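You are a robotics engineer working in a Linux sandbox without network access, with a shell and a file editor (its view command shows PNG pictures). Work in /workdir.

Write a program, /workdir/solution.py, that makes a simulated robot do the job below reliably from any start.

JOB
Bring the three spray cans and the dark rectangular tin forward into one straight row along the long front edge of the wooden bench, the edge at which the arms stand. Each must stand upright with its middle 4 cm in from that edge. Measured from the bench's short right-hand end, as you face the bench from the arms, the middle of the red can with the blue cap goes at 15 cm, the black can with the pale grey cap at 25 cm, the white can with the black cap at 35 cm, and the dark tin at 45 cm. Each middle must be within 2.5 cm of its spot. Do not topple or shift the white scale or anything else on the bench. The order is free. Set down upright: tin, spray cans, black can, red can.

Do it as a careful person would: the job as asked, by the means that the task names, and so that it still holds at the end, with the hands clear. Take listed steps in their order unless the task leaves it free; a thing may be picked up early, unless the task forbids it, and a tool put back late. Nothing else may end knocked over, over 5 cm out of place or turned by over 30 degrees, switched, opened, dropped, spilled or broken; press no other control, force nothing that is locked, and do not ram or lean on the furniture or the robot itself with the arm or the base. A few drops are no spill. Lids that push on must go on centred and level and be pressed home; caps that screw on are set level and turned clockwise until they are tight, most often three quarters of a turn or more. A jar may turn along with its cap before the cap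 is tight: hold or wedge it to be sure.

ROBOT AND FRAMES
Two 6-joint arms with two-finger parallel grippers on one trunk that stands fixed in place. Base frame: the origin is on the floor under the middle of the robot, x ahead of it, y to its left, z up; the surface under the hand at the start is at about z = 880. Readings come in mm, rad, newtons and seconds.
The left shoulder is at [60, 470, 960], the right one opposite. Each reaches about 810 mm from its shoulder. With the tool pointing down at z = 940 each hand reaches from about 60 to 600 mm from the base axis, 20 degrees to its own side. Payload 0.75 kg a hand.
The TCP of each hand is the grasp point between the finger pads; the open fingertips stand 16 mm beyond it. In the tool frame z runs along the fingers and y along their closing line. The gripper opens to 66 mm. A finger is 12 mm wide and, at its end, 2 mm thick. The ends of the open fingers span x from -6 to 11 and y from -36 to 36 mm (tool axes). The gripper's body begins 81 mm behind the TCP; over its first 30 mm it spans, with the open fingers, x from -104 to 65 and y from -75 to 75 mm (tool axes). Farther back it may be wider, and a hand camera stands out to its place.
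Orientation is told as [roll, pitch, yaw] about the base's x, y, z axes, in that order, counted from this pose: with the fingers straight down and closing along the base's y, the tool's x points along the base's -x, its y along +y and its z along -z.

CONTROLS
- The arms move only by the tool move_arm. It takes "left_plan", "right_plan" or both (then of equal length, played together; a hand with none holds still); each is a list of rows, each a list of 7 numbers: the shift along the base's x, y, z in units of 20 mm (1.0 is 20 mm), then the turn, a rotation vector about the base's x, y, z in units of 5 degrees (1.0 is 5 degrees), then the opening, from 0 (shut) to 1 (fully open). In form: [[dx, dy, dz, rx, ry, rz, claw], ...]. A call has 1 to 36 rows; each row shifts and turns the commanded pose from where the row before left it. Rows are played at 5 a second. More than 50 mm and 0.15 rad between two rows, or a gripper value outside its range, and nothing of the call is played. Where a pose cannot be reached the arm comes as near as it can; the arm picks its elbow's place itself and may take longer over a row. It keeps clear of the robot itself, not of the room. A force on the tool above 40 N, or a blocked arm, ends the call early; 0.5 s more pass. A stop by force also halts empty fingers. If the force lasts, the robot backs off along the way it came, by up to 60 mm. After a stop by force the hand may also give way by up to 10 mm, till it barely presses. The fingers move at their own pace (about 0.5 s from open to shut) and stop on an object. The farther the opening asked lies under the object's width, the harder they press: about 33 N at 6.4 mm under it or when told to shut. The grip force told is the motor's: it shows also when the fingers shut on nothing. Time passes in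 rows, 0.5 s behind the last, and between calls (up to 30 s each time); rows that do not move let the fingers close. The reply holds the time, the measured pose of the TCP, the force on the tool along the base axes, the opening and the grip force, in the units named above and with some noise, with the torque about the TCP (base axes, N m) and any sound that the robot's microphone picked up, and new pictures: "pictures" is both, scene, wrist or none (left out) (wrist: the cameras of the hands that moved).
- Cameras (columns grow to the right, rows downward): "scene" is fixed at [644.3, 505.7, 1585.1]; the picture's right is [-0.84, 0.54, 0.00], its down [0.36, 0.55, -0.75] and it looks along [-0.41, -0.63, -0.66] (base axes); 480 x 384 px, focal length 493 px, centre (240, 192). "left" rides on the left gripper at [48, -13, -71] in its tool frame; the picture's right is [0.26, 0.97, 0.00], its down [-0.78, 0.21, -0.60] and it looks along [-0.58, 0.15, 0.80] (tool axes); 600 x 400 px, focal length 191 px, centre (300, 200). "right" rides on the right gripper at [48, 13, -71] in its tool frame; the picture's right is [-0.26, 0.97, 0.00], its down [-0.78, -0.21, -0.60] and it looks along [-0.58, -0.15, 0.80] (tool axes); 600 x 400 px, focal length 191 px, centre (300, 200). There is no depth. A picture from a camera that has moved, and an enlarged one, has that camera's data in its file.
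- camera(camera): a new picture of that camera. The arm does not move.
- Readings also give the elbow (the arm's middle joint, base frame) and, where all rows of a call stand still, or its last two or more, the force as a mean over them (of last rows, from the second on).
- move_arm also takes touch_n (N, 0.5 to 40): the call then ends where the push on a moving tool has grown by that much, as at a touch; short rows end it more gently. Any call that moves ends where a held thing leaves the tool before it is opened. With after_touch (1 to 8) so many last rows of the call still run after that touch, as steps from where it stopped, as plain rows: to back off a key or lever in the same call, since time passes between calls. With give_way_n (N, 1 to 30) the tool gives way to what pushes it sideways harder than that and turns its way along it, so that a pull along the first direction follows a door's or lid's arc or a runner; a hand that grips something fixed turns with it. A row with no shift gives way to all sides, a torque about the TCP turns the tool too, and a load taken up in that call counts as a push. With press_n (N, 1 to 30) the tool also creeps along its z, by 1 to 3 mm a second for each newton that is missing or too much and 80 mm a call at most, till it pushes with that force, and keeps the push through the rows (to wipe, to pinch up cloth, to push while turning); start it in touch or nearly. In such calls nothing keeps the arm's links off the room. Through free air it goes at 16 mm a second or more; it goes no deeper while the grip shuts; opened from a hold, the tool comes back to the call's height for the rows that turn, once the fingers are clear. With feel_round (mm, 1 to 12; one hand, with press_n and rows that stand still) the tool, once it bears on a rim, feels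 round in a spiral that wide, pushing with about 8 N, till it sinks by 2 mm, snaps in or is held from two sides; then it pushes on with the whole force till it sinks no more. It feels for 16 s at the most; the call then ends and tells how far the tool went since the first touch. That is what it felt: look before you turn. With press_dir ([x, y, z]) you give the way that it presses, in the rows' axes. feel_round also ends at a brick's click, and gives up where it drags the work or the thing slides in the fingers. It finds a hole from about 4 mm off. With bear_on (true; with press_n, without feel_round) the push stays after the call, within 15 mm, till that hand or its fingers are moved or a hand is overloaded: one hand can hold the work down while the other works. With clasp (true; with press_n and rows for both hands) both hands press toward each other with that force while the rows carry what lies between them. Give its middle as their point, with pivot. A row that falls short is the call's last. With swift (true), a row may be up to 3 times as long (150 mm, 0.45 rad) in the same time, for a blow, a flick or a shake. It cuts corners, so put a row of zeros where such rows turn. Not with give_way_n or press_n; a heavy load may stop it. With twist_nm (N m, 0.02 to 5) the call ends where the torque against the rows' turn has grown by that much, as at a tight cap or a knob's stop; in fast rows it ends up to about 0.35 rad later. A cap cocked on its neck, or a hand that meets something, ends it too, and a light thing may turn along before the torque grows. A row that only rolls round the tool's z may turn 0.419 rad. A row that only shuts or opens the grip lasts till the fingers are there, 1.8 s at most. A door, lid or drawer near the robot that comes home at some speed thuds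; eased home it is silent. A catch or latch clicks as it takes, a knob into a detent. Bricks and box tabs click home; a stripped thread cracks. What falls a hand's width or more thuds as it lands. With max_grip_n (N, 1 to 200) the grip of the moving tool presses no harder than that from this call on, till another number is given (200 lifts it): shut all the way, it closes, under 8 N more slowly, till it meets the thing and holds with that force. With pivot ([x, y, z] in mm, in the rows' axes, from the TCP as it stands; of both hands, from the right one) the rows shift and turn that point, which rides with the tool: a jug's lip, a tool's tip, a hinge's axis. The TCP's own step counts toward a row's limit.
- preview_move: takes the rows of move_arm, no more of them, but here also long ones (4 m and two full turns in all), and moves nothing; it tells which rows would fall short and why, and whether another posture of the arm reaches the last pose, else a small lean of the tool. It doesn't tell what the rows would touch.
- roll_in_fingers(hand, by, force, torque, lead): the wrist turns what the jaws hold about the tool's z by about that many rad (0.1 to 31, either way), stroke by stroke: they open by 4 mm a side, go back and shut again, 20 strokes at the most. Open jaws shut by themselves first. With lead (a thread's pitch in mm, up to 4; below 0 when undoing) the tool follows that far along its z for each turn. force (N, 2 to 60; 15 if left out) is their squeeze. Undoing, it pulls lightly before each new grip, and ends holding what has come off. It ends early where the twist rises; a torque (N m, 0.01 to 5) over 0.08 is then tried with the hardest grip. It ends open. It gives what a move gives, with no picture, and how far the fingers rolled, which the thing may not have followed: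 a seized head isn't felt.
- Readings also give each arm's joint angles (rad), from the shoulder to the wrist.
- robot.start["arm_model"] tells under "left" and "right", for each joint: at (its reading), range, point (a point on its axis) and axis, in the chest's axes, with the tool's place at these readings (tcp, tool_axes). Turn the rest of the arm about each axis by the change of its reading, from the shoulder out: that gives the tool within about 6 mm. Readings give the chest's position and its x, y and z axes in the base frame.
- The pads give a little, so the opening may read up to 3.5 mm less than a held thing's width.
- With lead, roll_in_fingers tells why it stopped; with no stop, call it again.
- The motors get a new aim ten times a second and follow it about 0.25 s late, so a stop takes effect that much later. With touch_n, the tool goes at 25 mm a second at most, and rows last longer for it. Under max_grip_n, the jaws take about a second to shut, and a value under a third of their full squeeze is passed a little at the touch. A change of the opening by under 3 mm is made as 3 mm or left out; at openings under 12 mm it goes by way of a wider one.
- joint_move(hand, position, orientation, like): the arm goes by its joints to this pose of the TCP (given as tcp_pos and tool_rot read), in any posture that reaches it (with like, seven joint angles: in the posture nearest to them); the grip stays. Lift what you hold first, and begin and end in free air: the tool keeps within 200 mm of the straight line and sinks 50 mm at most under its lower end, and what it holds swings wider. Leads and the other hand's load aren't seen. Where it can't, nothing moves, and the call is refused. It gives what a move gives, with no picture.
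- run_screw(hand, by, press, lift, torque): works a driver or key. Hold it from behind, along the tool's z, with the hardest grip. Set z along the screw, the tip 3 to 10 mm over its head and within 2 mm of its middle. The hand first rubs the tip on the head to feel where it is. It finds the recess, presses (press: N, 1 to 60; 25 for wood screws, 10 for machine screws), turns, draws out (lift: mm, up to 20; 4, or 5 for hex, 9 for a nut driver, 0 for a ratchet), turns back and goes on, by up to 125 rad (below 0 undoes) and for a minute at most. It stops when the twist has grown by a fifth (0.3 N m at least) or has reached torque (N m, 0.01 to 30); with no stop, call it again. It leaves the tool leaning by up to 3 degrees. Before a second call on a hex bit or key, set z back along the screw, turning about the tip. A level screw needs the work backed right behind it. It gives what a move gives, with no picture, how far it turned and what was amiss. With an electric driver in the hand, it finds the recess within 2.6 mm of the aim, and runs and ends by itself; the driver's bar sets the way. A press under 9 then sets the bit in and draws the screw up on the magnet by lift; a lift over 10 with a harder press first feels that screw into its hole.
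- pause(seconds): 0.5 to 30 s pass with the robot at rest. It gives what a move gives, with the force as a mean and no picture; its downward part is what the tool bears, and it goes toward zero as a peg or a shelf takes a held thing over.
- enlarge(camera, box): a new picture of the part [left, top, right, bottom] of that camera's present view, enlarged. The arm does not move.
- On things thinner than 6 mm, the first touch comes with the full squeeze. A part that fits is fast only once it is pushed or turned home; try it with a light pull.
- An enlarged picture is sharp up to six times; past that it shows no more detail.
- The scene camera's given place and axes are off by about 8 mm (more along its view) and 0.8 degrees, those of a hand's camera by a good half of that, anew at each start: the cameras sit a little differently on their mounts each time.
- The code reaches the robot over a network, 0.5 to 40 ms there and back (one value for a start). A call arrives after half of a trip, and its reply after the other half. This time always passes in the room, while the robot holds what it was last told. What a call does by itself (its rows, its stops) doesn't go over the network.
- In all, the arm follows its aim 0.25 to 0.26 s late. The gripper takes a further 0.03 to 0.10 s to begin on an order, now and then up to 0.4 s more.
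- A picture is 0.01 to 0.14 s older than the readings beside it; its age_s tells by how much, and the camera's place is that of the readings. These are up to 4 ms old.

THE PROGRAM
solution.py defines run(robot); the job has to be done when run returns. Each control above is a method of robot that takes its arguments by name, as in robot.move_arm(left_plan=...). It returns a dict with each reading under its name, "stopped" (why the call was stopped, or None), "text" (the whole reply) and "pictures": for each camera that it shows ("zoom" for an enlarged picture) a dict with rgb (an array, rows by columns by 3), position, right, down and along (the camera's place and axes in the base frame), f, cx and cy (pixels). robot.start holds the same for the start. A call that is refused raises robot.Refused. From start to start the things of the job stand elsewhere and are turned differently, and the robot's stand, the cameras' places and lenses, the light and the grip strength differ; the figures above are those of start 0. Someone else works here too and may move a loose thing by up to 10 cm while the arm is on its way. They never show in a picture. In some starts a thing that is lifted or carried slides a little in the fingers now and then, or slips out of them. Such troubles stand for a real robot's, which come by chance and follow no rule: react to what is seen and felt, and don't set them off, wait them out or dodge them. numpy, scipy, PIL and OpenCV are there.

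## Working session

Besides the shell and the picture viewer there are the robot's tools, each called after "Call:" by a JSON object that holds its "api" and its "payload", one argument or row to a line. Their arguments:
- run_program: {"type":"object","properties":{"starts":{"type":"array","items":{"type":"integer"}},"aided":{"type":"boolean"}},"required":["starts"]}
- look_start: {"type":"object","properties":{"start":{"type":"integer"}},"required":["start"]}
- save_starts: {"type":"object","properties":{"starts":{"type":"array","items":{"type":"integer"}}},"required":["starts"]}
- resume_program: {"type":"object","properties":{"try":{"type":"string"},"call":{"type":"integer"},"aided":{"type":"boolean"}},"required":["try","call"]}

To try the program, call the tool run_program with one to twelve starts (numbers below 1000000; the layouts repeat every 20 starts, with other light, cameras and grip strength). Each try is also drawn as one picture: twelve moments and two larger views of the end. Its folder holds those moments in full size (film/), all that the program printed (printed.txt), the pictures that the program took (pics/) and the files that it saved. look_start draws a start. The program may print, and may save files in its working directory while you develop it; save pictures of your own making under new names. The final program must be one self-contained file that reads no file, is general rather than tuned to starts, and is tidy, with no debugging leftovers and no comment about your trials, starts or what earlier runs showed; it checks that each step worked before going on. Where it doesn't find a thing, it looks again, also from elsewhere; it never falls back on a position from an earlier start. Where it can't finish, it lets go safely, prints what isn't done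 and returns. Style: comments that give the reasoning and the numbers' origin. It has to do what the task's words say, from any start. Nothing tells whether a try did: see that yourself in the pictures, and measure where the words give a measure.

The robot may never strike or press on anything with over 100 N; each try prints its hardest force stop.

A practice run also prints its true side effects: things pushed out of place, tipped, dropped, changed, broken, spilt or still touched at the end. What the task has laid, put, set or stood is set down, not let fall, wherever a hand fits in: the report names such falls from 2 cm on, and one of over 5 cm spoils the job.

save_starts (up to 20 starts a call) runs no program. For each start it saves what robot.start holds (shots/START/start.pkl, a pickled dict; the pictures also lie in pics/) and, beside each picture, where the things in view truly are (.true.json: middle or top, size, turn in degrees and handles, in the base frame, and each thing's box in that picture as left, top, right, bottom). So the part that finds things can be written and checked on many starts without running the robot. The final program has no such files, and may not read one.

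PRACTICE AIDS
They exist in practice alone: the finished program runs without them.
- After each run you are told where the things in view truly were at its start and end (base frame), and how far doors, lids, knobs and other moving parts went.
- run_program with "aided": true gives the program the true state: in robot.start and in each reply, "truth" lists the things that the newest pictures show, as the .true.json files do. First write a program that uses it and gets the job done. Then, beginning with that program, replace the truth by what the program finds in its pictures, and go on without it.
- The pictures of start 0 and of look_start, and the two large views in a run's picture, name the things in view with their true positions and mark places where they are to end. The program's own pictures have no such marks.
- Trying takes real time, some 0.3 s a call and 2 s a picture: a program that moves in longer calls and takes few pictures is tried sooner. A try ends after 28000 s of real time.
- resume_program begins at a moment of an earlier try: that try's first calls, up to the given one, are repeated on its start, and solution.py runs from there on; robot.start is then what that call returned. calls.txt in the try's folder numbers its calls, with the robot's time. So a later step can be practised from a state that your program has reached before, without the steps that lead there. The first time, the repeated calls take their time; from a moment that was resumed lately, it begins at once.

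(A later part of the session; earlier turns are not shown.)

```bash
cd /workdir; ls; ls dev; wc -l dev/p*.py dev/footer.py; cat dev/build.sh; cat dev/p1_head.py dev/p2_shapes.py
```

```text
dev
pics
runs
shots
solution.py
start0
build.sh
clean.py
col.py
common.py
dbg.py
dbgsol.py
draw.py
e1.py
fing.py
fing2.py
footer.py
mont.py
p1_head.py
p2_shapes.py
p3_vision.py
p4_map.py
p5_arm.py
p6_plan.py
p7_job.py
shape.py
shape2.py
shape3.py
t_plan.py
t_start.py
vis.py
   34 dev/p1_head.py
  161 dev/p2_shapes.py
  279 dev/p3_vision.py
  111 dev/p4_map.py
  166 dev/p5_arm.py
  171 dev/p6_plan.py
  220 dev/p7_job.py
   46 dev/footer.py
 1188 total
cd /workdir/dev; cat p1_head.py p2_shapes.py p3_vision.py p4_map.py p5_arm.py p6_plan.py p7_job.py > clean.py; cat clean.py footer.py > dbgsol.py
if [ "$1" = final ]; then cp clean.py ../solution.py; else cp dbgsol.py ../solution.py; fi
"""Line up three spray cans and a tin along the front edge of the bench."""

import copy
import functools
import itertools
from dataclasses import dataclass

import cv2
import numpy as np
from scipy.sparse import csr_matrix
from scipy.sparse.csgraph import dijkstra
from scipy.spatial.transform import Rotation

DEG = np.pi / 180
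UP = np.array([0.0, 0.0, 1.0])
BENCH_Z = 880.0
TOOL_DOWN = np.diag([-1.0, 1.0, -1.0])  # tool axes at roll = pitch = yaw = 0
OPEN = 66.0


def turn(vector):
    """Rotation matrix (or matrices) of rotation vector(s)."""
    return Rotation.from_rotvec(vector).as_matrix()


def turn_between(start, end):
    """Rotation vector, in base axes, that takes the axes `start` to `end`."""
    return Rotation.from_matrix(end @ start.T).as_rotvec()


def spread(across, height, lean, heading):
    """Standard deviations of a pose, from mm and degrees."""
    return np.array([across, across, height, lean * DEG, lean * DEG, heading * DEG])


# ---------------------------------------------------------------------------
# Shapes. Every body is a few convex parts, each of one material.
# ---------------------------------------------------------------------------

WOOD, PALE, DARK, BLUE, RED, METAL = range(6)


def lathe(profile):
    """Points of a solid of revolution, from (radius, height) pairs."""
    angles = np.linspace(0, 2 * np.pi, 40, endpoint=False)
    return np.array([(r * np.cos(a), r * np.sin(a), z) for r, z in profile for a in angles])


def can_parts(radius, height, cap, label):
    """Foot ring, label, metal shoulder and cap; the measures come from enlarged pictures."""
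    foot, shoulder, neck = 0.16 * height, height - 65.5, height - 55.5
    rounding = 0.21 * radius
    top = [(radius - 4.1 - rounding * (1 - np.cos(a)), height - rounding * (1 - np.sin(a)))
           for a in np.linspace(0, np.pi / 2, 4)]
    return [(cap, lathe([(radius, 0), (radius, foot)])),
            (label, lathe([(radius, z) for z in np.linspace(foot, shoulder, 4)])),
            (METAL, lathe([(radius, shoulder), (radius, shoulder + 6), (radius - 3.2, neck)])),
            (cap, lathe([(radius - 3.2, neck)] + top))]


def scale_parts():
    """The housing with its plate, and the blue button that tells the front from the back."""
    plate = [(x, y, 41.0) for x in np.linspace(-41, 91, 5) for y in np.linspace(-85, 85, 5)]
    housing = np.vstack([rounded_box(200, 190, 38, 10) - 2 * UP, plate])
    return [(PALE, housing), (BLUE, lathe([(9.5, 36), (9.5, 42)]) + (-75, -60, 0))]


def rounded_box(length, width, height, rounding):
    """Points of a box with rounded edges that stands on z = 0."""
    quarter = np.linspace(0, np.pi / 2, 4)
    ball = rounding * np.array([(np.cos(a) * np.cos(b), np.sin(a) * np.cos(b), np.sin(b))
                                for a in quarter for b in quarter])
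    corner = ball + np.array([length, width, height]) / 2 - rounding
    signs = itertools.product((-1, 1), repeat=3)
    return np.vstack([corner * s for s in signs]) + UP * height / 2


# Cuts through a finger in the tool frame, as (least x, most x, thickness, z): the wedge at the
# tip, fitted to the hand cameras' pictures, and the bow behind it, drawn generously.
FINGER_WEDGE = [(-1.1, 8.5, 1.5, 16.0), (-9.3, 19.5, 16.4, -30.0)]
FINGER_BOW = [(-9, 20, 14, -30), (-12, 25, 42, -36), (-13, 31, 50, -50), (-12, 31, 50, -68)]


def finger_parts(opening, cuts):
    return [(DARK, np.array([(x, side * (opening / 2 + y), z) for x0, x1, thickness, z in cuts
                             for x in (x0, x1) for y in (0, thickness)])) for side in (-1, 1)]


class Frame:
    """A pose under estimation (origin p, axes R) and the belief it started from."""

    def __init__(self, p, R, doubt):
        self.put(p, R, doubt)

    def put(self, p, R, doubt):
        self.p, self.R = np.array(p, float), np.array(R, float)
        self.believe(doubt)

    def believe(self, doubt):
        """Take the present pose as the prior, with these standard deviations."""
        self.p0, self.R0, self.doubt = self.p.copy(), self.R.copy(), doubt

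    def nudge(self, step):
        self.p, self.R = self.p + step[:3], turn(step[3:]) @ self.R

    def drift(self):
        return np.r_[self.p - self.p0, turn_between(self.R0, self.R)]

    def to_base(self, points):
        return np.asarray(points, float) @ self.R.T + self.p

    def to_local(self, points):
        return (np.asarray(points, float) - self.p) @ self.R

    @property
    def yaw(self):
        return np.arctan2(self.R[1, 0], self.R[0, 0])

    @property
    def lean(self):
        return np.arccos(np.clip(self.R[2, 2], -1, 1))


class Body(Frame):
    """A thing with a shape; its origin is the middle of its foot."""

    def __init__(self, name, parts, size, symmetry=0.0, layer=2):
        super().__init__(UP * BENCH_Z, np.eye(3), None)
        self.name, self.parts, self.size = name, parts, np.array(size, float)
        self.symmetry = symmetry  # the turn after which it looks the same; 0 if it is round
        self.layer = layer  # higher layers hide lower ones
        self.known = False

    @property
    def middle(self):
        return self.to_base(UP * self.size[2] / 2)

    def shows_edge(self, points, eye):
        """Which points of the outline seen from `eye` can be expected to show as an edge."""
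        return np.ones(len(points), bool)

    def distance(self, points):
        """From points in the base frame to the body, taken as a plain cylinder or box."""
        x, y, z = np.moveaxis(self.to_local(points), -1, 0)
        length, width, height = self.size / 2
        out = [np.abs(x) - length, np.abs(y) - width] if self.symmetry else [np.hypot(x, y) - width]
        out = np.array(out + [np.abs(z - height) - height])
        return np.linalg.norm(np.maximum(out, 0), axis=0) + np.minimum(out.max(axis=0), 0)


class Bench(Body):
    """The top, with its origin at the front right corner, x inward and y along the front edge."""

    def __init__(self):
        top = np.array([(x, y, 0.0) for x in range(0, 401, 20) for y in range(0, 1001, 20)])
        super().__init__("bench", [(WOOD, top)], (400, 1000, 0), layer=0)

    def shows_edge(self, points, eye):
        x, y, _ = self.to_local(points).T
        return ((x < 0.01) & (y < 800)) | ((y < 0.01) & (x < 340))


class Tin(Body):
    def __init__(self):
        super().__init__("tin", [(DARK, rounded_box(70, 50, 115, 7.5))], (70, 50, 115), np.pi)

    def shows_edge(self, points, eye):
        """A side seen at less than about 20 degrees mirrors the wood and has no edge against it."""
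        points, eye = self.to_local(points), self.to_local(eye)
        sight = (eye - points) / np.linalg.norm(eye - points, axis=1)[:, None]
        on_side = np.abs(points[:, :2]) > self.size[:2] / 2 - 7.5
        grazing = np.abs(np.sign(points[:, :2]) * sight[:, :2] - 0.19) < 0.17
        return ~np.any(on_side & grazing, axis=1) | (points[:, 2] > self.size[2] - 7.5)


class Fingertips(Body):
    """The wedges of the open fingers, in the tool frame."""

    def __init__(self):
        super().__init__("fingertips", finger_parts(OPEN, FINGER_WEDGE), (0, 0, 0))
        self.p, self.known = np.zeros(3), True

    def shows_edge(self, points, eye):
        return points[:, 2] > -22


def make_bodies():
    def can(name, diameter, height, cap, label):
        return Body(name, can_parts(diameter / 2, height, cap, label), (diameter, diameter, height))

    things = [can("red can", 40, 170, BLUE, RED), can("black can", 52, 180, PALE, DARK),
              can("white can", 56, 190, DARK, PALE), Tin()]
    scale = Body("scale", scale_parts(), (200, 190, 41), 2 * np.pi, layer=1)
    return Bench(), scale, things
```

```bash
cd /workdir; cat dev/p3_vision.py dev/p4_map.py
```

```text
# ---------------------------------------------------------------------------
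# Vision. Outlines of the shapes are laid on the pictures' edges; the cameras'
# own errors are unknowns of the same fit.
# ---------------------------------------------------------------------------

WOOD_RGB = np.array([230.0, 207.0, 157.0])  # the bench top in neutral light


def ramp(value, low, high):
    return np.clip((value - low) / (high - low), 0, 1)


def material_maps(rgb):
    """How well each pixel suits each material, after balancing the light on the wood."""
    image = cv2.GaussianBlur(rgb.astype(np.float32), (0, 0), 0.7)
    r, g, b = cv2.split(image)
    woody = (r > 0.97 * g) & (r < 1.3 * g) & (b < 0.88 * g) & (b > 0.55 * g) & (r < 253) & (g > 90)
    if woody.mean() > 0.02:
        # The brighter half of the wood is the bench top; shelves and sides are darker.
        top = image[woody & (g >= np.median(g[woody]))]
        gain = WOOD_RGB / np.median(top, axis=0)
        gain = np.clip(gain / gain[1], 0.88, 1.14) * np.clip(1.04 * gain[1], 0.9, 1.6)
        r, g, b = cv2.split(image * gain.astype(np.float32))
    level = np.maximum(np.maximum(r, g), b)
    yellow = ((r + g) / 2 - b) / (level + 10)
    redness, blueness = (r - g) / (level + 10), (b - r) / (level + 10)
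    maps = np.empty((6,) + level.shape, np.float32)
    maps[RED] = ramp(redness, 0.2, 0.35)
    maps[BLUE] = ramp(blueness, 0.2, 0.35)
    plain = (1 - maps[RED]) * (1 - maps[BLUE])
    maps[WOOD] = ramp(yellow, 0.11, 0.18) * ramp(level, 115, 165) * plain
    maps[PALE] = ramp(yellow, 0.21, 0.14) * ramp(level, 85, 120) * plain
    maps[DARK] = ramp(level, 130, 90) * plain
    maps[METAL] = 0.5
    return maps


def hull_of(pixels):
    return cv2.convexHull(pixels.astype(np.float32), returnPoints=False)[:, 0]


def camera_axes(picture):
    return np.array([picture["right"], picture["down"], picture["along"]], float)


class View:
    """One picture, taken by a camera that is fixed to `carrier`."""

    def __init__(self, picture, carrier, place, axes, screens=()):
        self.rgb = picture["rgb"].astype(np.float32)
        self.size = np.array(self.rgb.shape[1::-1])
        self.f = picture["f"]
        self.centre = np.array([picture["cx"], picture["cy"]]) - 0.5  # pixel middles count from 0
        self.carrier, self.place, self.axes = carrier, place, axes
        self.maps = material_maps(picture["rgb"])
        self.soft_maps = np.array([cv2.GaussianBlur(m, (0, 0), 2.0) for m in self.maps])
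        self.blind = np.zeros(self.rgb.shape[:2], np.uint8)
        for points in screens:
            self.paint(self.blind, points, 1)
        self.blind = cv2.dilate(self.blind, np.ones((5, 5), np.uint8)) > 0

    @property
    def eye(self):
        return self.carrier.to_base(self.place)

    @property
    def R(self):
        """Rows: the picture's right, down and along in base axes."""
        return self.axes @ self.carrier.R.T

    def project(self, points):
        q = (points - self.eye) @ self.R.T
        return self.centre + self.f * q[..., :2] / np.maximum(q[..., 2:], 1.0), q[..., 2]

    def contains(self, pixels, border=2):
        return np.all((pixels >= border) & (pixels <= self.size - 1 - border), axis=-1)

    def lookup(self, image, pixels, layer=None):
        u = np.clip(pixels + 0.5, 0, self.size - 1).astype(int)
        return image[u[..., 1], u[..., 0]] if layer is None else image[layer, u[..., 1], u[..., 0]]

    def silhouette(self, points):
        """Corners of a convex part's outline, in space and in the picture; None if out of view."""
        pixels, depth = self.project(points)
        points, pixels = points[depth > 8], pixels[depth > 8]
        if len(points) < 3 or np.any(pixels.max(0) < -60) or np.any(pixels.min(0) > self.size + 60):
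            return None
        corners = hull_of(pixels)
        return (points[corners], pixels[corners]) if len(corners) > 2 else None

    def paint(self, image, points, value):
        found = self.silhouette(points)
        if found:
            cv2.fillConvexPoly(image, np.round(found[1]).astype(np.int32), value)

    def rank(self, body):
        """Painter's order: upright things hide those that stand farther from the camera."""
        return body.layer * 1e4 - np.linalg.norm((body.middle - self.eye)[:2])

    def cover(self, body, bodies):
        """Pixels in which something stands before `body`."""
        image = np.zeros(self.blind.shape, np.uint8)
        for other in bodies:
            if other.known and self.rank(other) > self.rank(body):
                for _, points in other.parts:
                    self.paint(image, other.to_base(points), 1)
        return self.blind | (cv2.dilate(image, np.ones((3, 3), np.uint8)) > 0)


class Outline:
    """Evenly spaced points on the edges that a body shows to a view."""

    def __init__(self, view, body, step_px=4.0):
        # The parts are stacked, so those nearer to the camera's level hide the others.
        level = body.to_local(view.eye)[2]
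        rows, nearer = [np.zeros((0, 6))], []
        for material, shape in sorted(body.parts, key=lambda part: abs(part[1][:, 2].mean() - level)):
            found = view.silhouette(body.to_base(shape))
            if found is None:
                continue
            corners, pixels = found
            sides = np.roll(corners, -1, axis=0) - corners
            flat = np.roll(pixels, -1, axis=0) - pixels
            normals = flat[:, ::-1] * (1, -1) / (np.linalg.norm(flat, axis=1)[:, None] + 1e-9)
            if material != METAL:  # it mirrors its surroundings, so its own edges mislead
                step = np.maximum(step_px / 2, step_px * view.project(corners)[1] / view.f)
                ends = np.r_[0, np.cumsum(np.linalg.norm(sides, axis=1) / step + 1e-9)]
                at = np.arange(0.5, ends[-1])
                k = np.searchsorted(ends, at) - 1
                points = corners[k] + sides[k] * ((at - ends[k]) / np.diff(ends)[k])[:, None]
                u, free = view.project(points)[0], body.shows_edge(points, view.eye)
                for n, offset in nearer:
                    free &= (u @ n.T - offset).max(axis=1) > 1.0
                rows.append(np.c_[points, normals[k], np.full(len(k), material)][free])
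            nearer.append((normals, np.sum(normals * pixels, axis=1)))
        self.view, self.rows = view, np.vstack(rows)

    points = property(lambda self: self.rows[:, :3])
    normals = property(lambda self: self.rows[:, 3:5])
    materials = property(lambda self: self.rows[:, 5].astype(int))

    def visible(self, cover):
        u = self.view.project(self.points)[0]
        free = self.view.contains(u, 3) & ~self.view.lookup(cover, u)
        self.rows = self.rows[free & ~self.view.lookup(cover, u + 2 * self.normals)]
        return self

    def probes(self, gap_px):
        """Points in space just inside and just outside the outline, stacked as (2, n, 3)."""
        view = self.view
        mm_per_px = view.project(self.points)[1] / view.f
        gap = np.clip(gap_px * mm_per_px, 3.0, 9.0)
        outward = (self.normals @ view.R[:2]) * gap[:, None]
        return np.array([self.points - outward, self.points + outward])

    def edges(self, reach):
        """Offset of the most fitting picture edge along each normal, and its merit (0 to 1)."""
        view, n = self.view, self.normals
        t = np.arange(-reach - 3, reach + 4.0)
        line = view.project(self.points)[0][:, None] + t[:, None] * n[:, None]
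        sideways = 1.2 * n[:, None, ::-1] * (1, -1)
        colour = sum(cv2.remap(view.rgb, (line + s * sideways).astype(np.float32), None,
                               cv2.INTER_LINEAR, borderMode=cv2.BORDER_REPLICATE) for s in (-1, 0, 1)) / 3
        slope = np.linalg.norm(colour[:, 2:] - colour[:, :-2], axis=2)
        before, here, after = slope[:, 1:-3], slope[:, 2:-2], slope[:, 3:-1]
        contrast = here / (colour[:, 3:-3].max(axis=2) + 40)
        suits = view.lookup(view.maps, line, self.materials[:, None])
        inside = np.maximum(suits[:, :-6], suits[:, 1:-5])
        outside = np.minimum(suits[:, 5:-1], suits[:, 6:])
        merit = ramp(contrast, 0.04, 0.2) * (0.1 + 0.9 * inside) * (1 - 0.55 * outside)
        merit *= (here >= before) & (here > after)
        liking = merit * (1 + np.minimum(contrast, 0.6)) * np.exp(-0.5 * (t[3:-3] / (reach + 0.5)) ** 2)
        pick = np.arange(len(n)), liking.argmax(axis=1)
        bend = np.minimum(before[pick] - 2 * here[pick] + after[pick], -1e-6)
        fraction = np.clip(0.5 * (before[pick] - after[pick]) / bend, -0.5, 0.5)
        return t[3:-3][pick[1]] + fraction, merit[pick]


def colour_score(view, probes, materials, cover):
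    """For probes shaped (..., 2, n, 3): the material should be found inside and not outside."""
    u, depth = view.project(probes)
    counted = np.all(view.contains(u) & (depth > 8) & ~view.lookup(cover, u), axis=-2)
    suits = view.lookup(view.soft_maps, u, materials)
    inside, outside = suits[..., 0, :], suits[..., 1, :]
    return np.sum((inside - 0.6 * outside - 0.3) * counted, axis=-1)


def align(frame, views, bodies, shown, rng):
    """Random search for `frame` (a body, or a view's carrier) within its doubt, by colours alone."""
    sets = []
    for view, body in itertools.product(views, shown):
        outline = Outline(view, body, 9.0)
        outline.rows = outline.rows[view.contains(view.project(outline.points)[0], -30)]
        if len(outline.rows):
            # What hides a body moves with it when the camera turns, so that is cut out first.
            cover = view.cover(body, bodies)
            if frame is not body:
                u = view.project(outline.points)[0]
                outline.rows = outline.rows[~view.lookup(cover & ~view.blind, u)]
                cover = view.blind
            sets.append((view, outline.probes(4.0), outline.materials, cover, frame is body))
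    best, width = np.zeros(6), frame.doubt * 1.2
    for count in (1200, 400, 300, 200):
        steps = best + width * rng.standard_normal((count, 6)) * (np.arange(count) > 0)[:, None]
        turns = turn(steps[:, 3:])
        score = -0.5 * np.sum(((steps + frame.drift()) / frame.doubt) ** 2, axis=1) * 0.5
        for view, probes, materials, cover, own in sets:
            arm = probes.reshape(-1, 3) - frame.p
            moved = arm @ turns.transpose(0, 2, 1) + steps[:, None, :3] if own else (arm - steps[:, None, :3]) @ turns
            score += colour_score(view, (moved + frame.p).reshape((count,) + probes.shape), materials, cover)
        best, width = steps[score.argmax()], width * 0.45
    frame.nudge(best)


def fit(views, bodies, shown, frames, reaches=(8, 6, 4, 3, 2, 2)):
    """Gauss-Newton: move `frames` until the outlines of the `shown` bodies lie on picture edges."""
    column = {id(frame): 6 * k for k, frame in enumerate(frames)}
    prior = np.concatenate([frame.doubt for frame in frames]) ** -2.0
    for reach in reaches:
        slopes, gaps, merits, noise = [], [], [], []
        for view, body in itertools.product(views, shown):
            outline = Outline(view, body)
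            if len(outline.rows) < 4 or len(outline.visible(view.cover(body, bodies)).rows) < 4:
                continue
            gap, merit = outline.edges(reach)
            (u, depth), n = view.project(outline.points), outline.normals
            along = -np.sum(n * (u - view.centre), axis=1)
            shift = np.c_[view.f * n, along] @ view.R / depth[:, None]  # px outward per mm
            slope = np.zeros((len(gap), len(prior)))
            for frame, sign in ((body, 1), (view.carrier, -1)):
                if id(frame) in column:
                    k = column[id(frame)]
                    slope[:, k:k + 6] = sign * np.c_[shift, np.cross(outline.points - frame.p, shift)]
            slopes.append(slope), gaps.append(gap), merits.append(merit)
            # About a pixel of picture error and 0.5 mm of shape error, doubled as neighbours err alike.
            noise.append(2 * np.hypot(0.8, 0.5 * np.linalg.norm(shift, axis=1)))
        if not slopes:
            return
        slope, gap, merit, noise = map(np.concatenate, (slopes, gaps, merits, noise))
        drift = np.concatenate([frame.drift() for frame in frames])
        step = np.zeros(len(prior))
        for tolerance in (reach, 0.6 * reach, 0.35 * reach):
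            weight = merit / noise ** 2 / (1 + ((gap - slope @ step) / max(tolerance, 1.0)) ** 2) ** 2
            weighted = slope.T * weight
            step = np.linalg.solve(weighted @ slope + np.diag(prior), weighted @ gap - prior * drift)
        for k, frame in enumerate(frames):
            frame.nudge(step[6 * k:6 * k + 6])


def evidence(view, body, bodies):
    """(share of the visible outline that lies on fitting edges, number of visible outline points)."""
    outline = Outline(view, body)
    if not len(outline.rows) or not len(outline.visible(view.cover(body, bodies)).rows):
        return 0.0, 0
    gap, merit = outline.edges(3)
    slack = 1.2 + 0.5 * view.f / view.project(outline.points)[1]
    return np.mean((np.abs(gap) < slack) & (merit > 0.35)), len(gap)


def support(views, body, bodies):
    """How well the best view bears out a body's pose, 0 to 1; a short outline may fit by chance."""
    return max(share * count / (count + 12.0) for share, count in (evidence(v, body, bodies) for v in views))


def candidates(view, body, seeds, reach):
    """Poses near the `seeds` (p, R) at which the body's colours show, the likeliest first."""
    steps = np.linspace(-reach, reach, 9)
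    shifts = np.array([(x, y, 0.0) for x in steps for y in steps])
    kept, found = (body.p, body.R), []
    for body.p, body.R in seeds:
        outline = Outline(view, body, 9.0)
        if len(outline.rows) > 5:
            probes = outline.probes(4.0) + shifts[:, None, None]
            score = colour_score(view, probes, outline.materials, view.blind)
            found.append((score.max() / np.sqrt(len(outline.rows)), body.p + shifts[score.argmax()], body.R))
    body.p, body.R = kept
    return sorted(found, key=lambda c: -c[0])


# ---------------------------------------------------------------------------
# The layout: what stands where.
# ---------------------------------------------------------------------------

# The job's spots: mm from the bench's right-hand end, and in from its front edge.
SPOTS = {"red can": 150.0, "black can": 250.0, "white can": 350.0, "tin": 450.0}
INSET = 40.0

FIXED = spread(0.3, 0.1, 0.02, 0.05)  # the bench, once it is measured
STANDING = spread(3.0, 0.3, 0.1, 2.0)  # a thing that was seen before and not touched since
FOUND = spread(12.0, 0.3, 0.1, 12.0)  # a thing that was only just found, or set down
UNBOUND = spread(100.0, 0.3, 0.1, 30.0)  # no say of its own in where the base frame lies
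HELD = spread(3.0, 5.0, 4.0, 4.0)  # a thing between the fingers, where it may slide

CONFIRMED = 0.55  # support above which a pose is trusted; wrong poses get under 0.4


class Layout:
    """Where the bench and the things on it are believed to be."""

    def __init__(self):
        self.bench, self.scale, self.things = make_bodies()
        self.loose = self.things + [self.scale]
        self.bodies = self.loose + [self.bench]
        self.rng = np.random.default_rng(0)

    def known(self):
        return [body for body in self.bodies if body.known]

    def spot(self, thing):
        return self.bench.to_base((INSET, SPOTS[thing.name], 0))

    def miss(self, thing):
        """How far a thing's middle is from its spot; endless unless it is known to stand upright."""
        if not thing.known or thing.lean > 20 * DEG:
            return np.inf
        return np.linalg.norm((thing.middle - self.spot(thing))[:2])

    def seeds(self, view, body):
        """Poses, 40 mm apart, wherever the body may be within the arms' reach."""
        if body is self.bench:
            return [(np.array([x, y, BENCH_Z]), turn(UP * yaw * DEG)) for x in range(180, 461, 40)
                    for y in range(-560, -119, 40) for yaw in (-12, -6, 0, 6, 12)]
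        places = np.array([(x, y, BENCH_Z) for x in range(230, 751, 40) for y in range(-540, 621, 40)])
        if self.bench.known:
            inward, along, _ = self.bench.to_local(places).T
            places = places[(inward > -15) & (inward < 420) & (along > -15)]
        yaws = np.arange(0, body.symmetry, 30 * DEG) if body.symmetry else [0.0]
        seeds = [(p, R) for R in turn(np.outer(yaws, UP)) for p in places]
        # Only those are worth trying at which the top part's colour shows within 30 mm.
        material, points = body.parts[-1]
        u, depth = view.project(np.array([p + R @ points.mean(0) for p, R in seeds]))
        absent = (view.maps[material] < 0.6) | view.blind
        distance = cv2.distanceTransform(absent.astype(np.uint8), cv2.DIST_L2, 3)
        good = (depth > 40) & view.contains(u, -20) & (view.lookup(distance, u) * depth / view.f < 30)
        return list(itertools.compress(seeds, good))

    def search(self, body, views, to_beat=CONFIRMED):
        """Look for a body everywhere. True if it was found; else its pose is left as it was."""
        best, found = (body.p, body.R, body.doubt), False
        for view in views:
            tried = []
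            for _, p, R in candidates(view, body, self.seeds(view, body), 20.0):
                if len(tried) == 5:
                    break
                if any(np.linalg.norm(p - q) < 30 and abs(turn_between(R, Q)[2]) < 20 * DEG for q, Q in tried):
                    continue
                tried.append((p, R))
                body.put(p, R, FOUND)
                align(body, [view], self.bodies, [body], self.rng)
                fit(views, self.bodies, [body], [body], (6, 4, 3, 2))
                worth = support(views, body, self.bodies)
                if worth > to_beat and not self.overlaps(body):
                    best, found, to_beat = (body.p, body.R, FOUND), True, worth
        body.put(*best)
        body.known |= found
        return found

    def overlaps(self, body):
        return body is not self.bench and any(
            other.known and other is not body and other.distance(body.middle) < 0.2 * body.size[1]
            for other in self.things)

    def locate(self, view):
        """Find the true pose of a hand from what its camera shows of the known bodies."""
        align(view.carrier, [view], self.bodies, self.known(), self.rng)
        fit([view], self.bodies, self.known(), [view.carrier], (8, 6, 4))

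    def refine(self, views):
        carriers = list(dict.fromkeys(view.carrier for view in views))
        fit(views, self.bodies, self.known(), self.known() + carriers)

    def update(self, views, held=None):
        """Bring the layout up to date with the views; returns the bodies that they confirm."""
        self.refine(views)
        for body in self.loose:
            if body is held:
                continue
            worth = support(views, body, self.bodies) if body.known else 0.0
            shares = [share for share, count in (evidence(v, body, self.bodies) for v in views) if count >= 30]
            if worth < CONFIRMED and (shares or not body.known):
                if self.search(body, views, max(CONFIRMED, worth + 0.1)):
                    self.refine(views)
                elif body.known and max(shares) < 0.25:
                    body.known = False  # its place is in plain view, and empty
        for body in self.loose:
            if body.known and body is not held:
                body.believe(STANDING)
        return [body for body in self.known() if support(views, body, self.bodies) >= CONFIRMED]
```

```bash
cd /workdir; cat dev/p5_arm.py dev/p6_plan.py
```

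```text
# ---------------------------------------------------------------------------
# The arms. Poses here are true ones; the cameras tell how the readings err.
# ---------------------------------------------------------------------------

class Setback(Exception):
    """A step did not work out; the job looks again and makes a new plan."""


def tool_axes(azimuth, tilt):
    """Fingers closing level, and leaning by `tilt` from straight down toward `azimuth`."""
    return turn(np.multiply.outer(azimuth, UP)) @ turn([0, -tilt, 0]) @ TOOL_DOWN


def box_points(low, high, spacing):
    axes = [np.linspace(a, b, int(np.ceil((b - a) / spacing)) + 1) for a, b in zip(low, high)]
    return np.array(list(itertools.product(*axes)))


BALL = np.array([v for v in itertools.product((-1, 0, 1), repeat=3) if any(v)], float)
BALL /= np.linalg.norm(BALL, axis=1)[:, None]
GRIPPER_BODY = ((-104, -75, -135), (65, 75, -81))  # corners in the tool frame, from the robot's data

TRAVEL_Z = 1135.0  # the open hand clears the tallest can (top at 1070) by 45 mm


class Arm:
    def __init__(self, robot, side):
        self.robot, self.side, start = robot, side, robot.start
        model = start["arm_model"][side]
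        chest = Frame(start["chest position"], np.transpose(start["chest axes"]), None)
        self.shoulder, elbow, wrist = chest.to_base(np.array(model["point"])[[1, 3, 5]])
        self.upper_arm = np.linalg.norm(elbow - self.shoulder)
        self.forearm = np.linalg.norm(wrist - elbow)
        self.hand_length = np.linalg.norm(chest.to_base(model["tcp"]) - wrist)
        self.most_bend = model["range"][5][1]
        self.note(start)
        self.aim = self.read
        self.grip = 1.0
        # true place = reading + shift; true axes = read axes turned by twist, in the tool frame
        self.shift, self.twist = np.zeros(3), np.eye(3)
        self.doubt = spread(6.0, 5.0, 2.5, 2.5)
        picture = start["pictures"][side]
        self.camera_place = (picture["position"] - self.read[0]) @ self.read[1]
        self.camera_axes = camera_axes(picture) @ self.read[1]

    def note(self, reply):
        axes = Rotation.from_euler("xyz", reply[self.side + "_tool_rot"]).as_matrix() @ TOOL_DOWN
        self.read = (np.array(reply[self.side + "_tcp_pos"], float), axes)
        self.opening = reply[self.side + "_gripper_width"]
        self.elbow = np.array(reply[self.side + "_elbow"], float)

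    @property
    def p(self):
        return self.read[0] + self.shift

    @property
    def R(self):
        return self.read[1] @ self.twist

    def to_base(self, points):
        return np.asarray(points, float) @ self.R.T + self.p

    # -- seeing --

    def calibrate_camera(self, pictures, rng):
        """The camera sits some mm off its told place; the open fingertips in its pictures show how."""
        tool, tips = Frame(np.zeros(3), np.eye(3), spread(3.5, 3.5, 0.3, 0.3)), Fingertips()
        views = [View(picture, tool, self.camera_place, self.camera_axes) for picture in pictures]
        align(tool, views, [tips], [tips], rng)
        fit(views, [tips], [tips], [tool])
        self.camera_place, self.camera_axes = views[0].eye, views[0].R

    def finger_screens(self):
        parts = finger_parts(self.opening, FINGER_WEDGE) + finger_parts(self.opening, FINGER_BOW)
        return [self.to_base(points) for _, points in parts]

    def screens(self):
        """Rough convex shapes of the whole arm, for what it hides from other cameras."""
        wrist = self.to_base((0, 0, -self.hand_length))
        links = [(self.to_base((0, 0, -120)), wrist), (wrist, self.elbow), (self.elbow, self.shoulder)]
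        return ([np.vstack([end + 50 * BALL for end in link]) for link in links]
                + [self.to_base(box_points(*GRIPPER_BODY, 200))] + self.finger_screens())

    def view(self, picture, other_arm):
        hand = Frame(self.p, self.R, self.doubt)
        return View(picture, hand, self.camera_place, self.camera_axes,
                    self.finger_screens() + other_arm.screens())

    def learn(self, hand):
        """Keep the readings' error as seen; another posture changes it by about 3 mm and 1 degree."""
        self.shift, self.twist = hand.p - self.read[0], self.read[1].T @ hand.R
        self.doubt = spread(4.0, 3.0, 1.5, 1.5)

    # -- reach --

    def slack(self, p, R):
        """How far poses are inside the arm's range, in mm of reach (a degree of a joint counts 4)."""
        line = p - self.hand_length * R[..., 2] - self.shoulder
        out, reach = np.hypot(line[..., 0], line[..., 1]), np.linalg.norm(line, axis=-1)
        cosine = (self.forearm ** 2 + reach ** 2 - self.upper_arm ** 2) / (2 * self.forearm * reach)
        rise = np.arctan2(line[..., 2], out) - np.arccos(np.clip(cosine, -1, 1))
        bearing = np.arctan2(line[..., 1], line[..., 0])
        forearm = np.stack([np.cos(rise) * np.cos(bearing), np.cos(rise) * np.sin(bearing), np.sin(rise)], -1)
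        bend = np.arccos(np.clip(np.sum(forearm * R[..., 2], axis=-1), -1, 1))
        roll = np.abs(np.arctan2(-R[..., 0, 1], R[..., 1, 1]) - bearing)
        angles = np.minimum(np.minimum(self.most_bend - bend, bend - 12 * DEG), 150 * DEG - roll)
        return np.minimum(np.minimum(self.upper_arm + self.forearm - reach, out - 60), 4 * angles / DEG)

    # -- moving --

    def play(self, rows, **options):
        """Send rows. After a stop or a shortfall the robot's aim is where the arm has got to."""
        reply = self.robot.move_arm(**{self.side + "_plan": rows}, pictures="none", **options)
        self.note(reply)
        if reply["stopped"] or "out of reach" in reply["text"]:
            self.aim = self.read
            raise Setback(f"the {self.side} arm stopped: {reply['stopped'] or 'out of reach'}")

    def move(self, poses, speed=200.0, onward=False):
        """Pass through true poses (p, R) at up to `speed` mm/s, easing in and out.

        The joints' friction leaves the tool up to 5 mm behind its aim. `onward` keeps the present
        lead of the aim over the tool, which is right where the motion goes on as before.
        """
        lead, turned = np.zeros(3), np.eye(3)
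        if onward:
            lead, turned = self.aim[0] - self.read[0], self.aim[1] @ self.read[1].T
        aims = [self.aim] + [(p - self.shift + lead, turned @ R @ self.twist.T) for p, R in poses]
        legs = np.array([np.r_[b[0] - a[0], turn_between(a[1], b[1])] for a, b in zip(aims, aims[1:])])
        # A row lasts 0.2 s and may turn by 0.15 rad; a turn counts as if the tool were 330 mm long.
        lengths = np.maximum(np.linalg.norm(legs[:, :3], axis=1), 330 * np.linalg.norm(legs[:, 3:], axis=1))
        ends = np.r_[0, np.cumsum(lengths + 1e-6)]
        count = int(np.ceil(ends[-1] / (0.2 * speed))) + 2
        pace = np.minimum(1.0, np.minimum(np.arange(count) + 1, count - np.arange(count)) / 3)
        rows = []
        for at in np.cumsum(pace) / pace.sum() * ends[-1]:
            k = min(np.searchsorted(ends, at) - 1, len(legs) - 1)
            step = legs[k] * (at - ends[k]) / (ends[k + 1] - ends[k])
            p, R = aims[k][0] + step[:3], turn(step[3:]) @ aims[k][1]
            rows.append([*(p - self.aim[0]) / 20, *turn_between(self.aim[1], R) / (5 * DEG), self.grip])
            self.aim = (p, R)
        for first in range(0, len(rows), 36):
            self.play(np.array(rows[first:first + 36]).tolist())

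    def settle(self, p, R, within, tries=4):
        """Push the aim on against the friction until the tool is `within` mm of a pose."""
        for _ in range(tries):
            if np.linalg.norm(p - self.p) < within and np.linalg.norm(turn_between(self.R, R)) < 1.5 * DEG:
                break
            self.move([(p, R)], 60.0, onward=True)

    def travel(self, p, azimuth, tilt):
        """Rise over everything, go across, and come down to a pose."""
        now = np.array([np.arctan2(-self.R[0, 1], self.R[1, 1]), np.arccos(-self.R[2, 2])])
        start, end = (np.r_[q[:2], max(q[2], TRAVEL_Z)] for q in (self.p, p))
        poses = [(start, self.R)]
        for share in np.linspace(0.25, 1, 4):
            angles = now + share * (np.array([azimuth, tilt]) - now)
            poses.append((start + share * (end - start), tool_axes(*angles)))
        self.move(poses + [(p, poses[-1][1])])

    def set_grip(self, grip):
        self.grip = grip
        self.play([[0.0] * 6 + [grip]] * 3)


# ---------------------------------------------------------------------------
# Planning: which thing next, with which hand, from which side, along which way.
# ---------------------------------------------------------------------------

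GRIP_DEPTH = 25.0  # TCP below a thing's top: the fingertips stay on the 55 mm cap
PAD_X = 4.0  # the pads' middle lies this far along the tool's x from the TCP
FAR, NEAR = 100.0, 58.0  # back along the fingers, for the two looks; at NEAR the tips clear the top
LIFT = 15.0  # a thing is carried this low so that, should it slip, it only drops onto its foot

AZIMUTHS = np.arange(-165, 166, 15) * DEG
TILTS = {25 * DEG: 0.0, 12 * DEG: 1.0, 36 * DEG: 0.7, 48 * DEG: 2.0}  # with their cost


def hand_points():
    """Points on the open hand's lower side in the tool frame, close enough that no can fits between."""
    points = [box_points(GRIPPER_BODY[0], (65, 75, -81), 28), box_points((28, -35, -81), (68, 35, -58), 24),
              box_points((-40, -40, -230), (40, 40, -150), 80)]
    for x0, x1, thickness, z in FINGER_WEDGE + [(-5, 14, 9, -7), (-12, 25, 42, -40), (-13, 31, 42, -65)]:
        points.append([(x, side * (OPEN / 2 + y), z) for x in (x0, x1) for side in (-1, 1)
                       for y in np.linspace(0, thickness, 2 + (thickness > 20))])
    return np.vstack(points)


HAND_POINTS = hand_points()


def grip_place(foot, thing, R):
    """The TCP of a hand with axes R that holds `thing`, standing at `foot`, by its top."""
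    return foot + UP * (thing.size[2] - GRIP_DEPTH) - PAD_X * R[..., 0]


def fixtures(bench):
    """The board at the back of the bench and the sockets that stand out from it."""
    boxes = []
    for foot, size in (((470, 500, 0), (80, 1000, 215)), ((385, 700, 90), (100, 270, 100))):
        boxes.append(Body("fixture", [], size, np.pi))
        boxes[-1].put(bench.to_base(foot), bench.R, None)
    return boxes


def crowding(gap, least, ample):
    """Cost of a gap: nothing if ample, rising as it narrows, endless under `least`."""
    return np.where(gap < least, np.inf, 10 * ramp(gap, ample, least) ** 2)


def route(bench, thing, start, goal, obstacles):
    """The roomiest short way for a thing's foot over the bench: (cost, corner points)."""
    cell = 10.0
    cells = box_points((10, 10, 0), (400, 860, 0), cell).reshape(40, 86, 3)
    places = bench.to_base(cells)
    radius = np.hypot(*thing.size[:2]) / 2 - 3 if thing.symmetry else thing.size[0] / 2
    gap = np.min([other.distance(places + UP * 20) for other in obstacles], axis=0) - radius
    # Away from the edges too, so that what slips lands on the bench.
    toll = 1 + 40 * ramp(gap, 35, 0) ** 3 + 6 * ramp(cells[..., :2].min(axis=-1), 45, 10) ** 2
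    toll[gap < -3] = np.inf
    first, last = (np.unravel_index(np.linalg.norm(places - q, axis=-1).argmin(), toll.shape)
                   for q in (start, goal))
    if gap[last] < 8:
        return np.inf, None
    toll[first] = min(toll[first], 50.0)
    costs, trail = MCP(toll, first, last)
    if not np.isfinite(costs):
        return np.inf, None
    way = np.vstack([start, [places[k] for k in trail[2:-2]] or np.zeros((0, 3)), goal])
    way[:, 2] = BENCH_Z
    corners = cv2.approxPolyDP(way[:, None, :2].astype(np.float32), 6.0, False)[:, 0]
    return costs / 30, np.c_[corners, np.full(len(corners), BENCH_Z)]


def MCP(toll, first, last):
    """Dijkstra over a grid of tolls: (cost, cells from first to last)."""
    index = np.arange(toll.size).reshape(toll.shape)
    rows, columns = toll.shape
    sources, targets, weights = [], [], []
    for di, dj in ((0, 1), (1, 0), (1, 1), (1, -1), (1, 2), (2, 1), (1, -2), (2, -1)):
        a = np.s_[:rows - di, max(0, -dj):columns - max(0, dj)]
        b = np.s_[di:, max(0, dj):columns - max(0, -dj)]
        weight = np.hypot(di, dj) * (toll[a] + toll[b]) / 2
        free = np.isfinite(weight)
        sources.append(index[a][free]), targets.append(index[b][free]), weights.append(weight[free])
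    graph = csr_matrix((np.concatenate(weights), (np.concatenate(sources), np.concatenate(targets))),
                       shape=(toll.size, toll.size))
    costs, before = dijkstra(graph, False, index[first], return_predecessors=True)
    trail = [index[last]]
    while before[trail[-1]] >= 0:
        trail.append(before[trail[-1]])
    return costs[index[last]], [np.unravel_index(k, toll.shape) for k in trail[::-1]]


def resample(way, count):
    ends = np.r_[0, np.cumsum(np.linalg.norm(np.diff(way, axis=0), axis=1) + 1e-6)]
    return np.array([np.interp(np.linspace(0, ends[-1], count), ends, axis) for axis in way.T]).T


@dataclass
class Plan:
    cost: float
    thing: Body = None
    arm: Arm = None
    tilt: float = 0.0
    pick: float = 0.0  # the hand's azimuth at the start and at the end of the way
    place: float = 0.0
    way: np.ndarray = None


def plan_transfer(layout, arms, thing, goal, obstacles, grip=None):
    """The cheapest way to bring one thing to `goal`; `grip` (tilt, azimuth) if it is held already."""
    obstacles = obstacles + fixtures(layout.bench)
    way_cost, way = route(layout.bench, thing, thing.p, goal, obstacles)
    best = Plan(np.inf)
    if way is None:
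        return best
    stations = resample(way, 9)
    if grip:
        first = grip[1]
    elif thing.symmetry:
        first = thing.yaw  # the fingers only span the tin's narrow way
    else:
        first = 0.0
    azimuths = AZIMUTHS + (first + 7.5 * DEG) % (15 * DEG) - 7.5 * DEG
    off_first = np.abs((azimuths - first + np.pi / 2) % np.pi - np.pi / 2)
    pick_cost = np.where((off_first < DEG) | (not thing.symmetry), 0.0, np.inf)
    if grip:
        pick_cost = np.where(np.abs(azimuths - first) < DEG, 0.0, np.inf)
    # The tin looks tidiest with its long side along the edge.
    place_cost = 4 * np.abs(np.cos(azimuths - layout.bench.yaw)) * bool(thing.symmetry)
    picks, places = np.meshgrid(*[np.arange(len(azimuths))] * 2, indexing="ij")
    # The hand's stations: coming in, along the way, going out; and its azimuth at each of them.
    shares = np.r_[0, 0, 0, 0, np.linspace(0, 1, len(stations)), 1, 1, 1, 1]
    turning = np.round(picks[..., None] + shares * (places - picks)[..., None]).astype(int)
    for tilt, tilt_cost in ({grip[0]: 0.0} if grip else TILTS).items():
        R = tool_axes(azimuths, tilt)
        along = [grip_place(foot, thing, R) for foot in stations]
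        ends = []
        for at in (along[0], along[-1]):
            out = at - FAR * R[..., 2]
            ends.append([np.c_[out[:, :2], np.maximum(out[:, 2], TRAVEL_Z)], out, (at + out) / 2, at])
        tcp = np.array(ends[0] + [at + UP * LIFT / 2 for at in along] + ends[1][::-1])
        points = tcp[:, :, None] + HAND_POINTS @ R.transpose(0, 2, 1)
        gap = np.min([other.distance(points).min(axis=-1) for other in obstacles], axis=0)
        for arm in arms:
            station_cost = crowding(gap, 5, 32) + crowding(arm.slack(tcp, R), 12, 50) / 2
            if grip:
                station_cost[:5] = 0
            bearing = np.arctan2(*(thing.p - arm.shoulder)[1::-1])
            cost = (station_cost[np.arange(len(shares)), turning].max(axis=-1) + way_cost + tilt_cost
                    + (pick_cost + 0.5 * (azimuths - bearing) ** 2)[picks] + place_cost[places]
                    + 0.8 * np.abs(azimuths[places] - azimuths[picks]))
            i, j = np.unravel_index(cost.argmin(), cost.shape)
            if cost[i, j] < best.cost:
                best = Plan(cost[i, j], thing, arm, tilt, azimuths[i], azimuths[j], way)
    return best


def plan_next(layout, arms, waiting):
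    """The first transfer of the best order in which to place the `waiting` things."""
    @functools.cache
    def transfer(thing, placed):
        obstacles = [copy.copy(other) for other in layout.loose if other.known and other is not thing]
        for other in obstacles:
            if other.name in placed:
                other.put(layout.spot(other), layout.bench.R @ turn(UP * np.pi / 2), None)
        return plan_transfer(layout, arms, thing, layout.spot(thing), obstacles)

    def total(order):
        costs = [transfer(thing, frozenset(t.name for t in order[:k])).cost for k, thing in enumerate(order)]
        return costs[0] + np.minimum(costs[1:], 1000).sum()

    return transfer(min(itertools.permutations(waiting), key=total)[0], frozenset())
```

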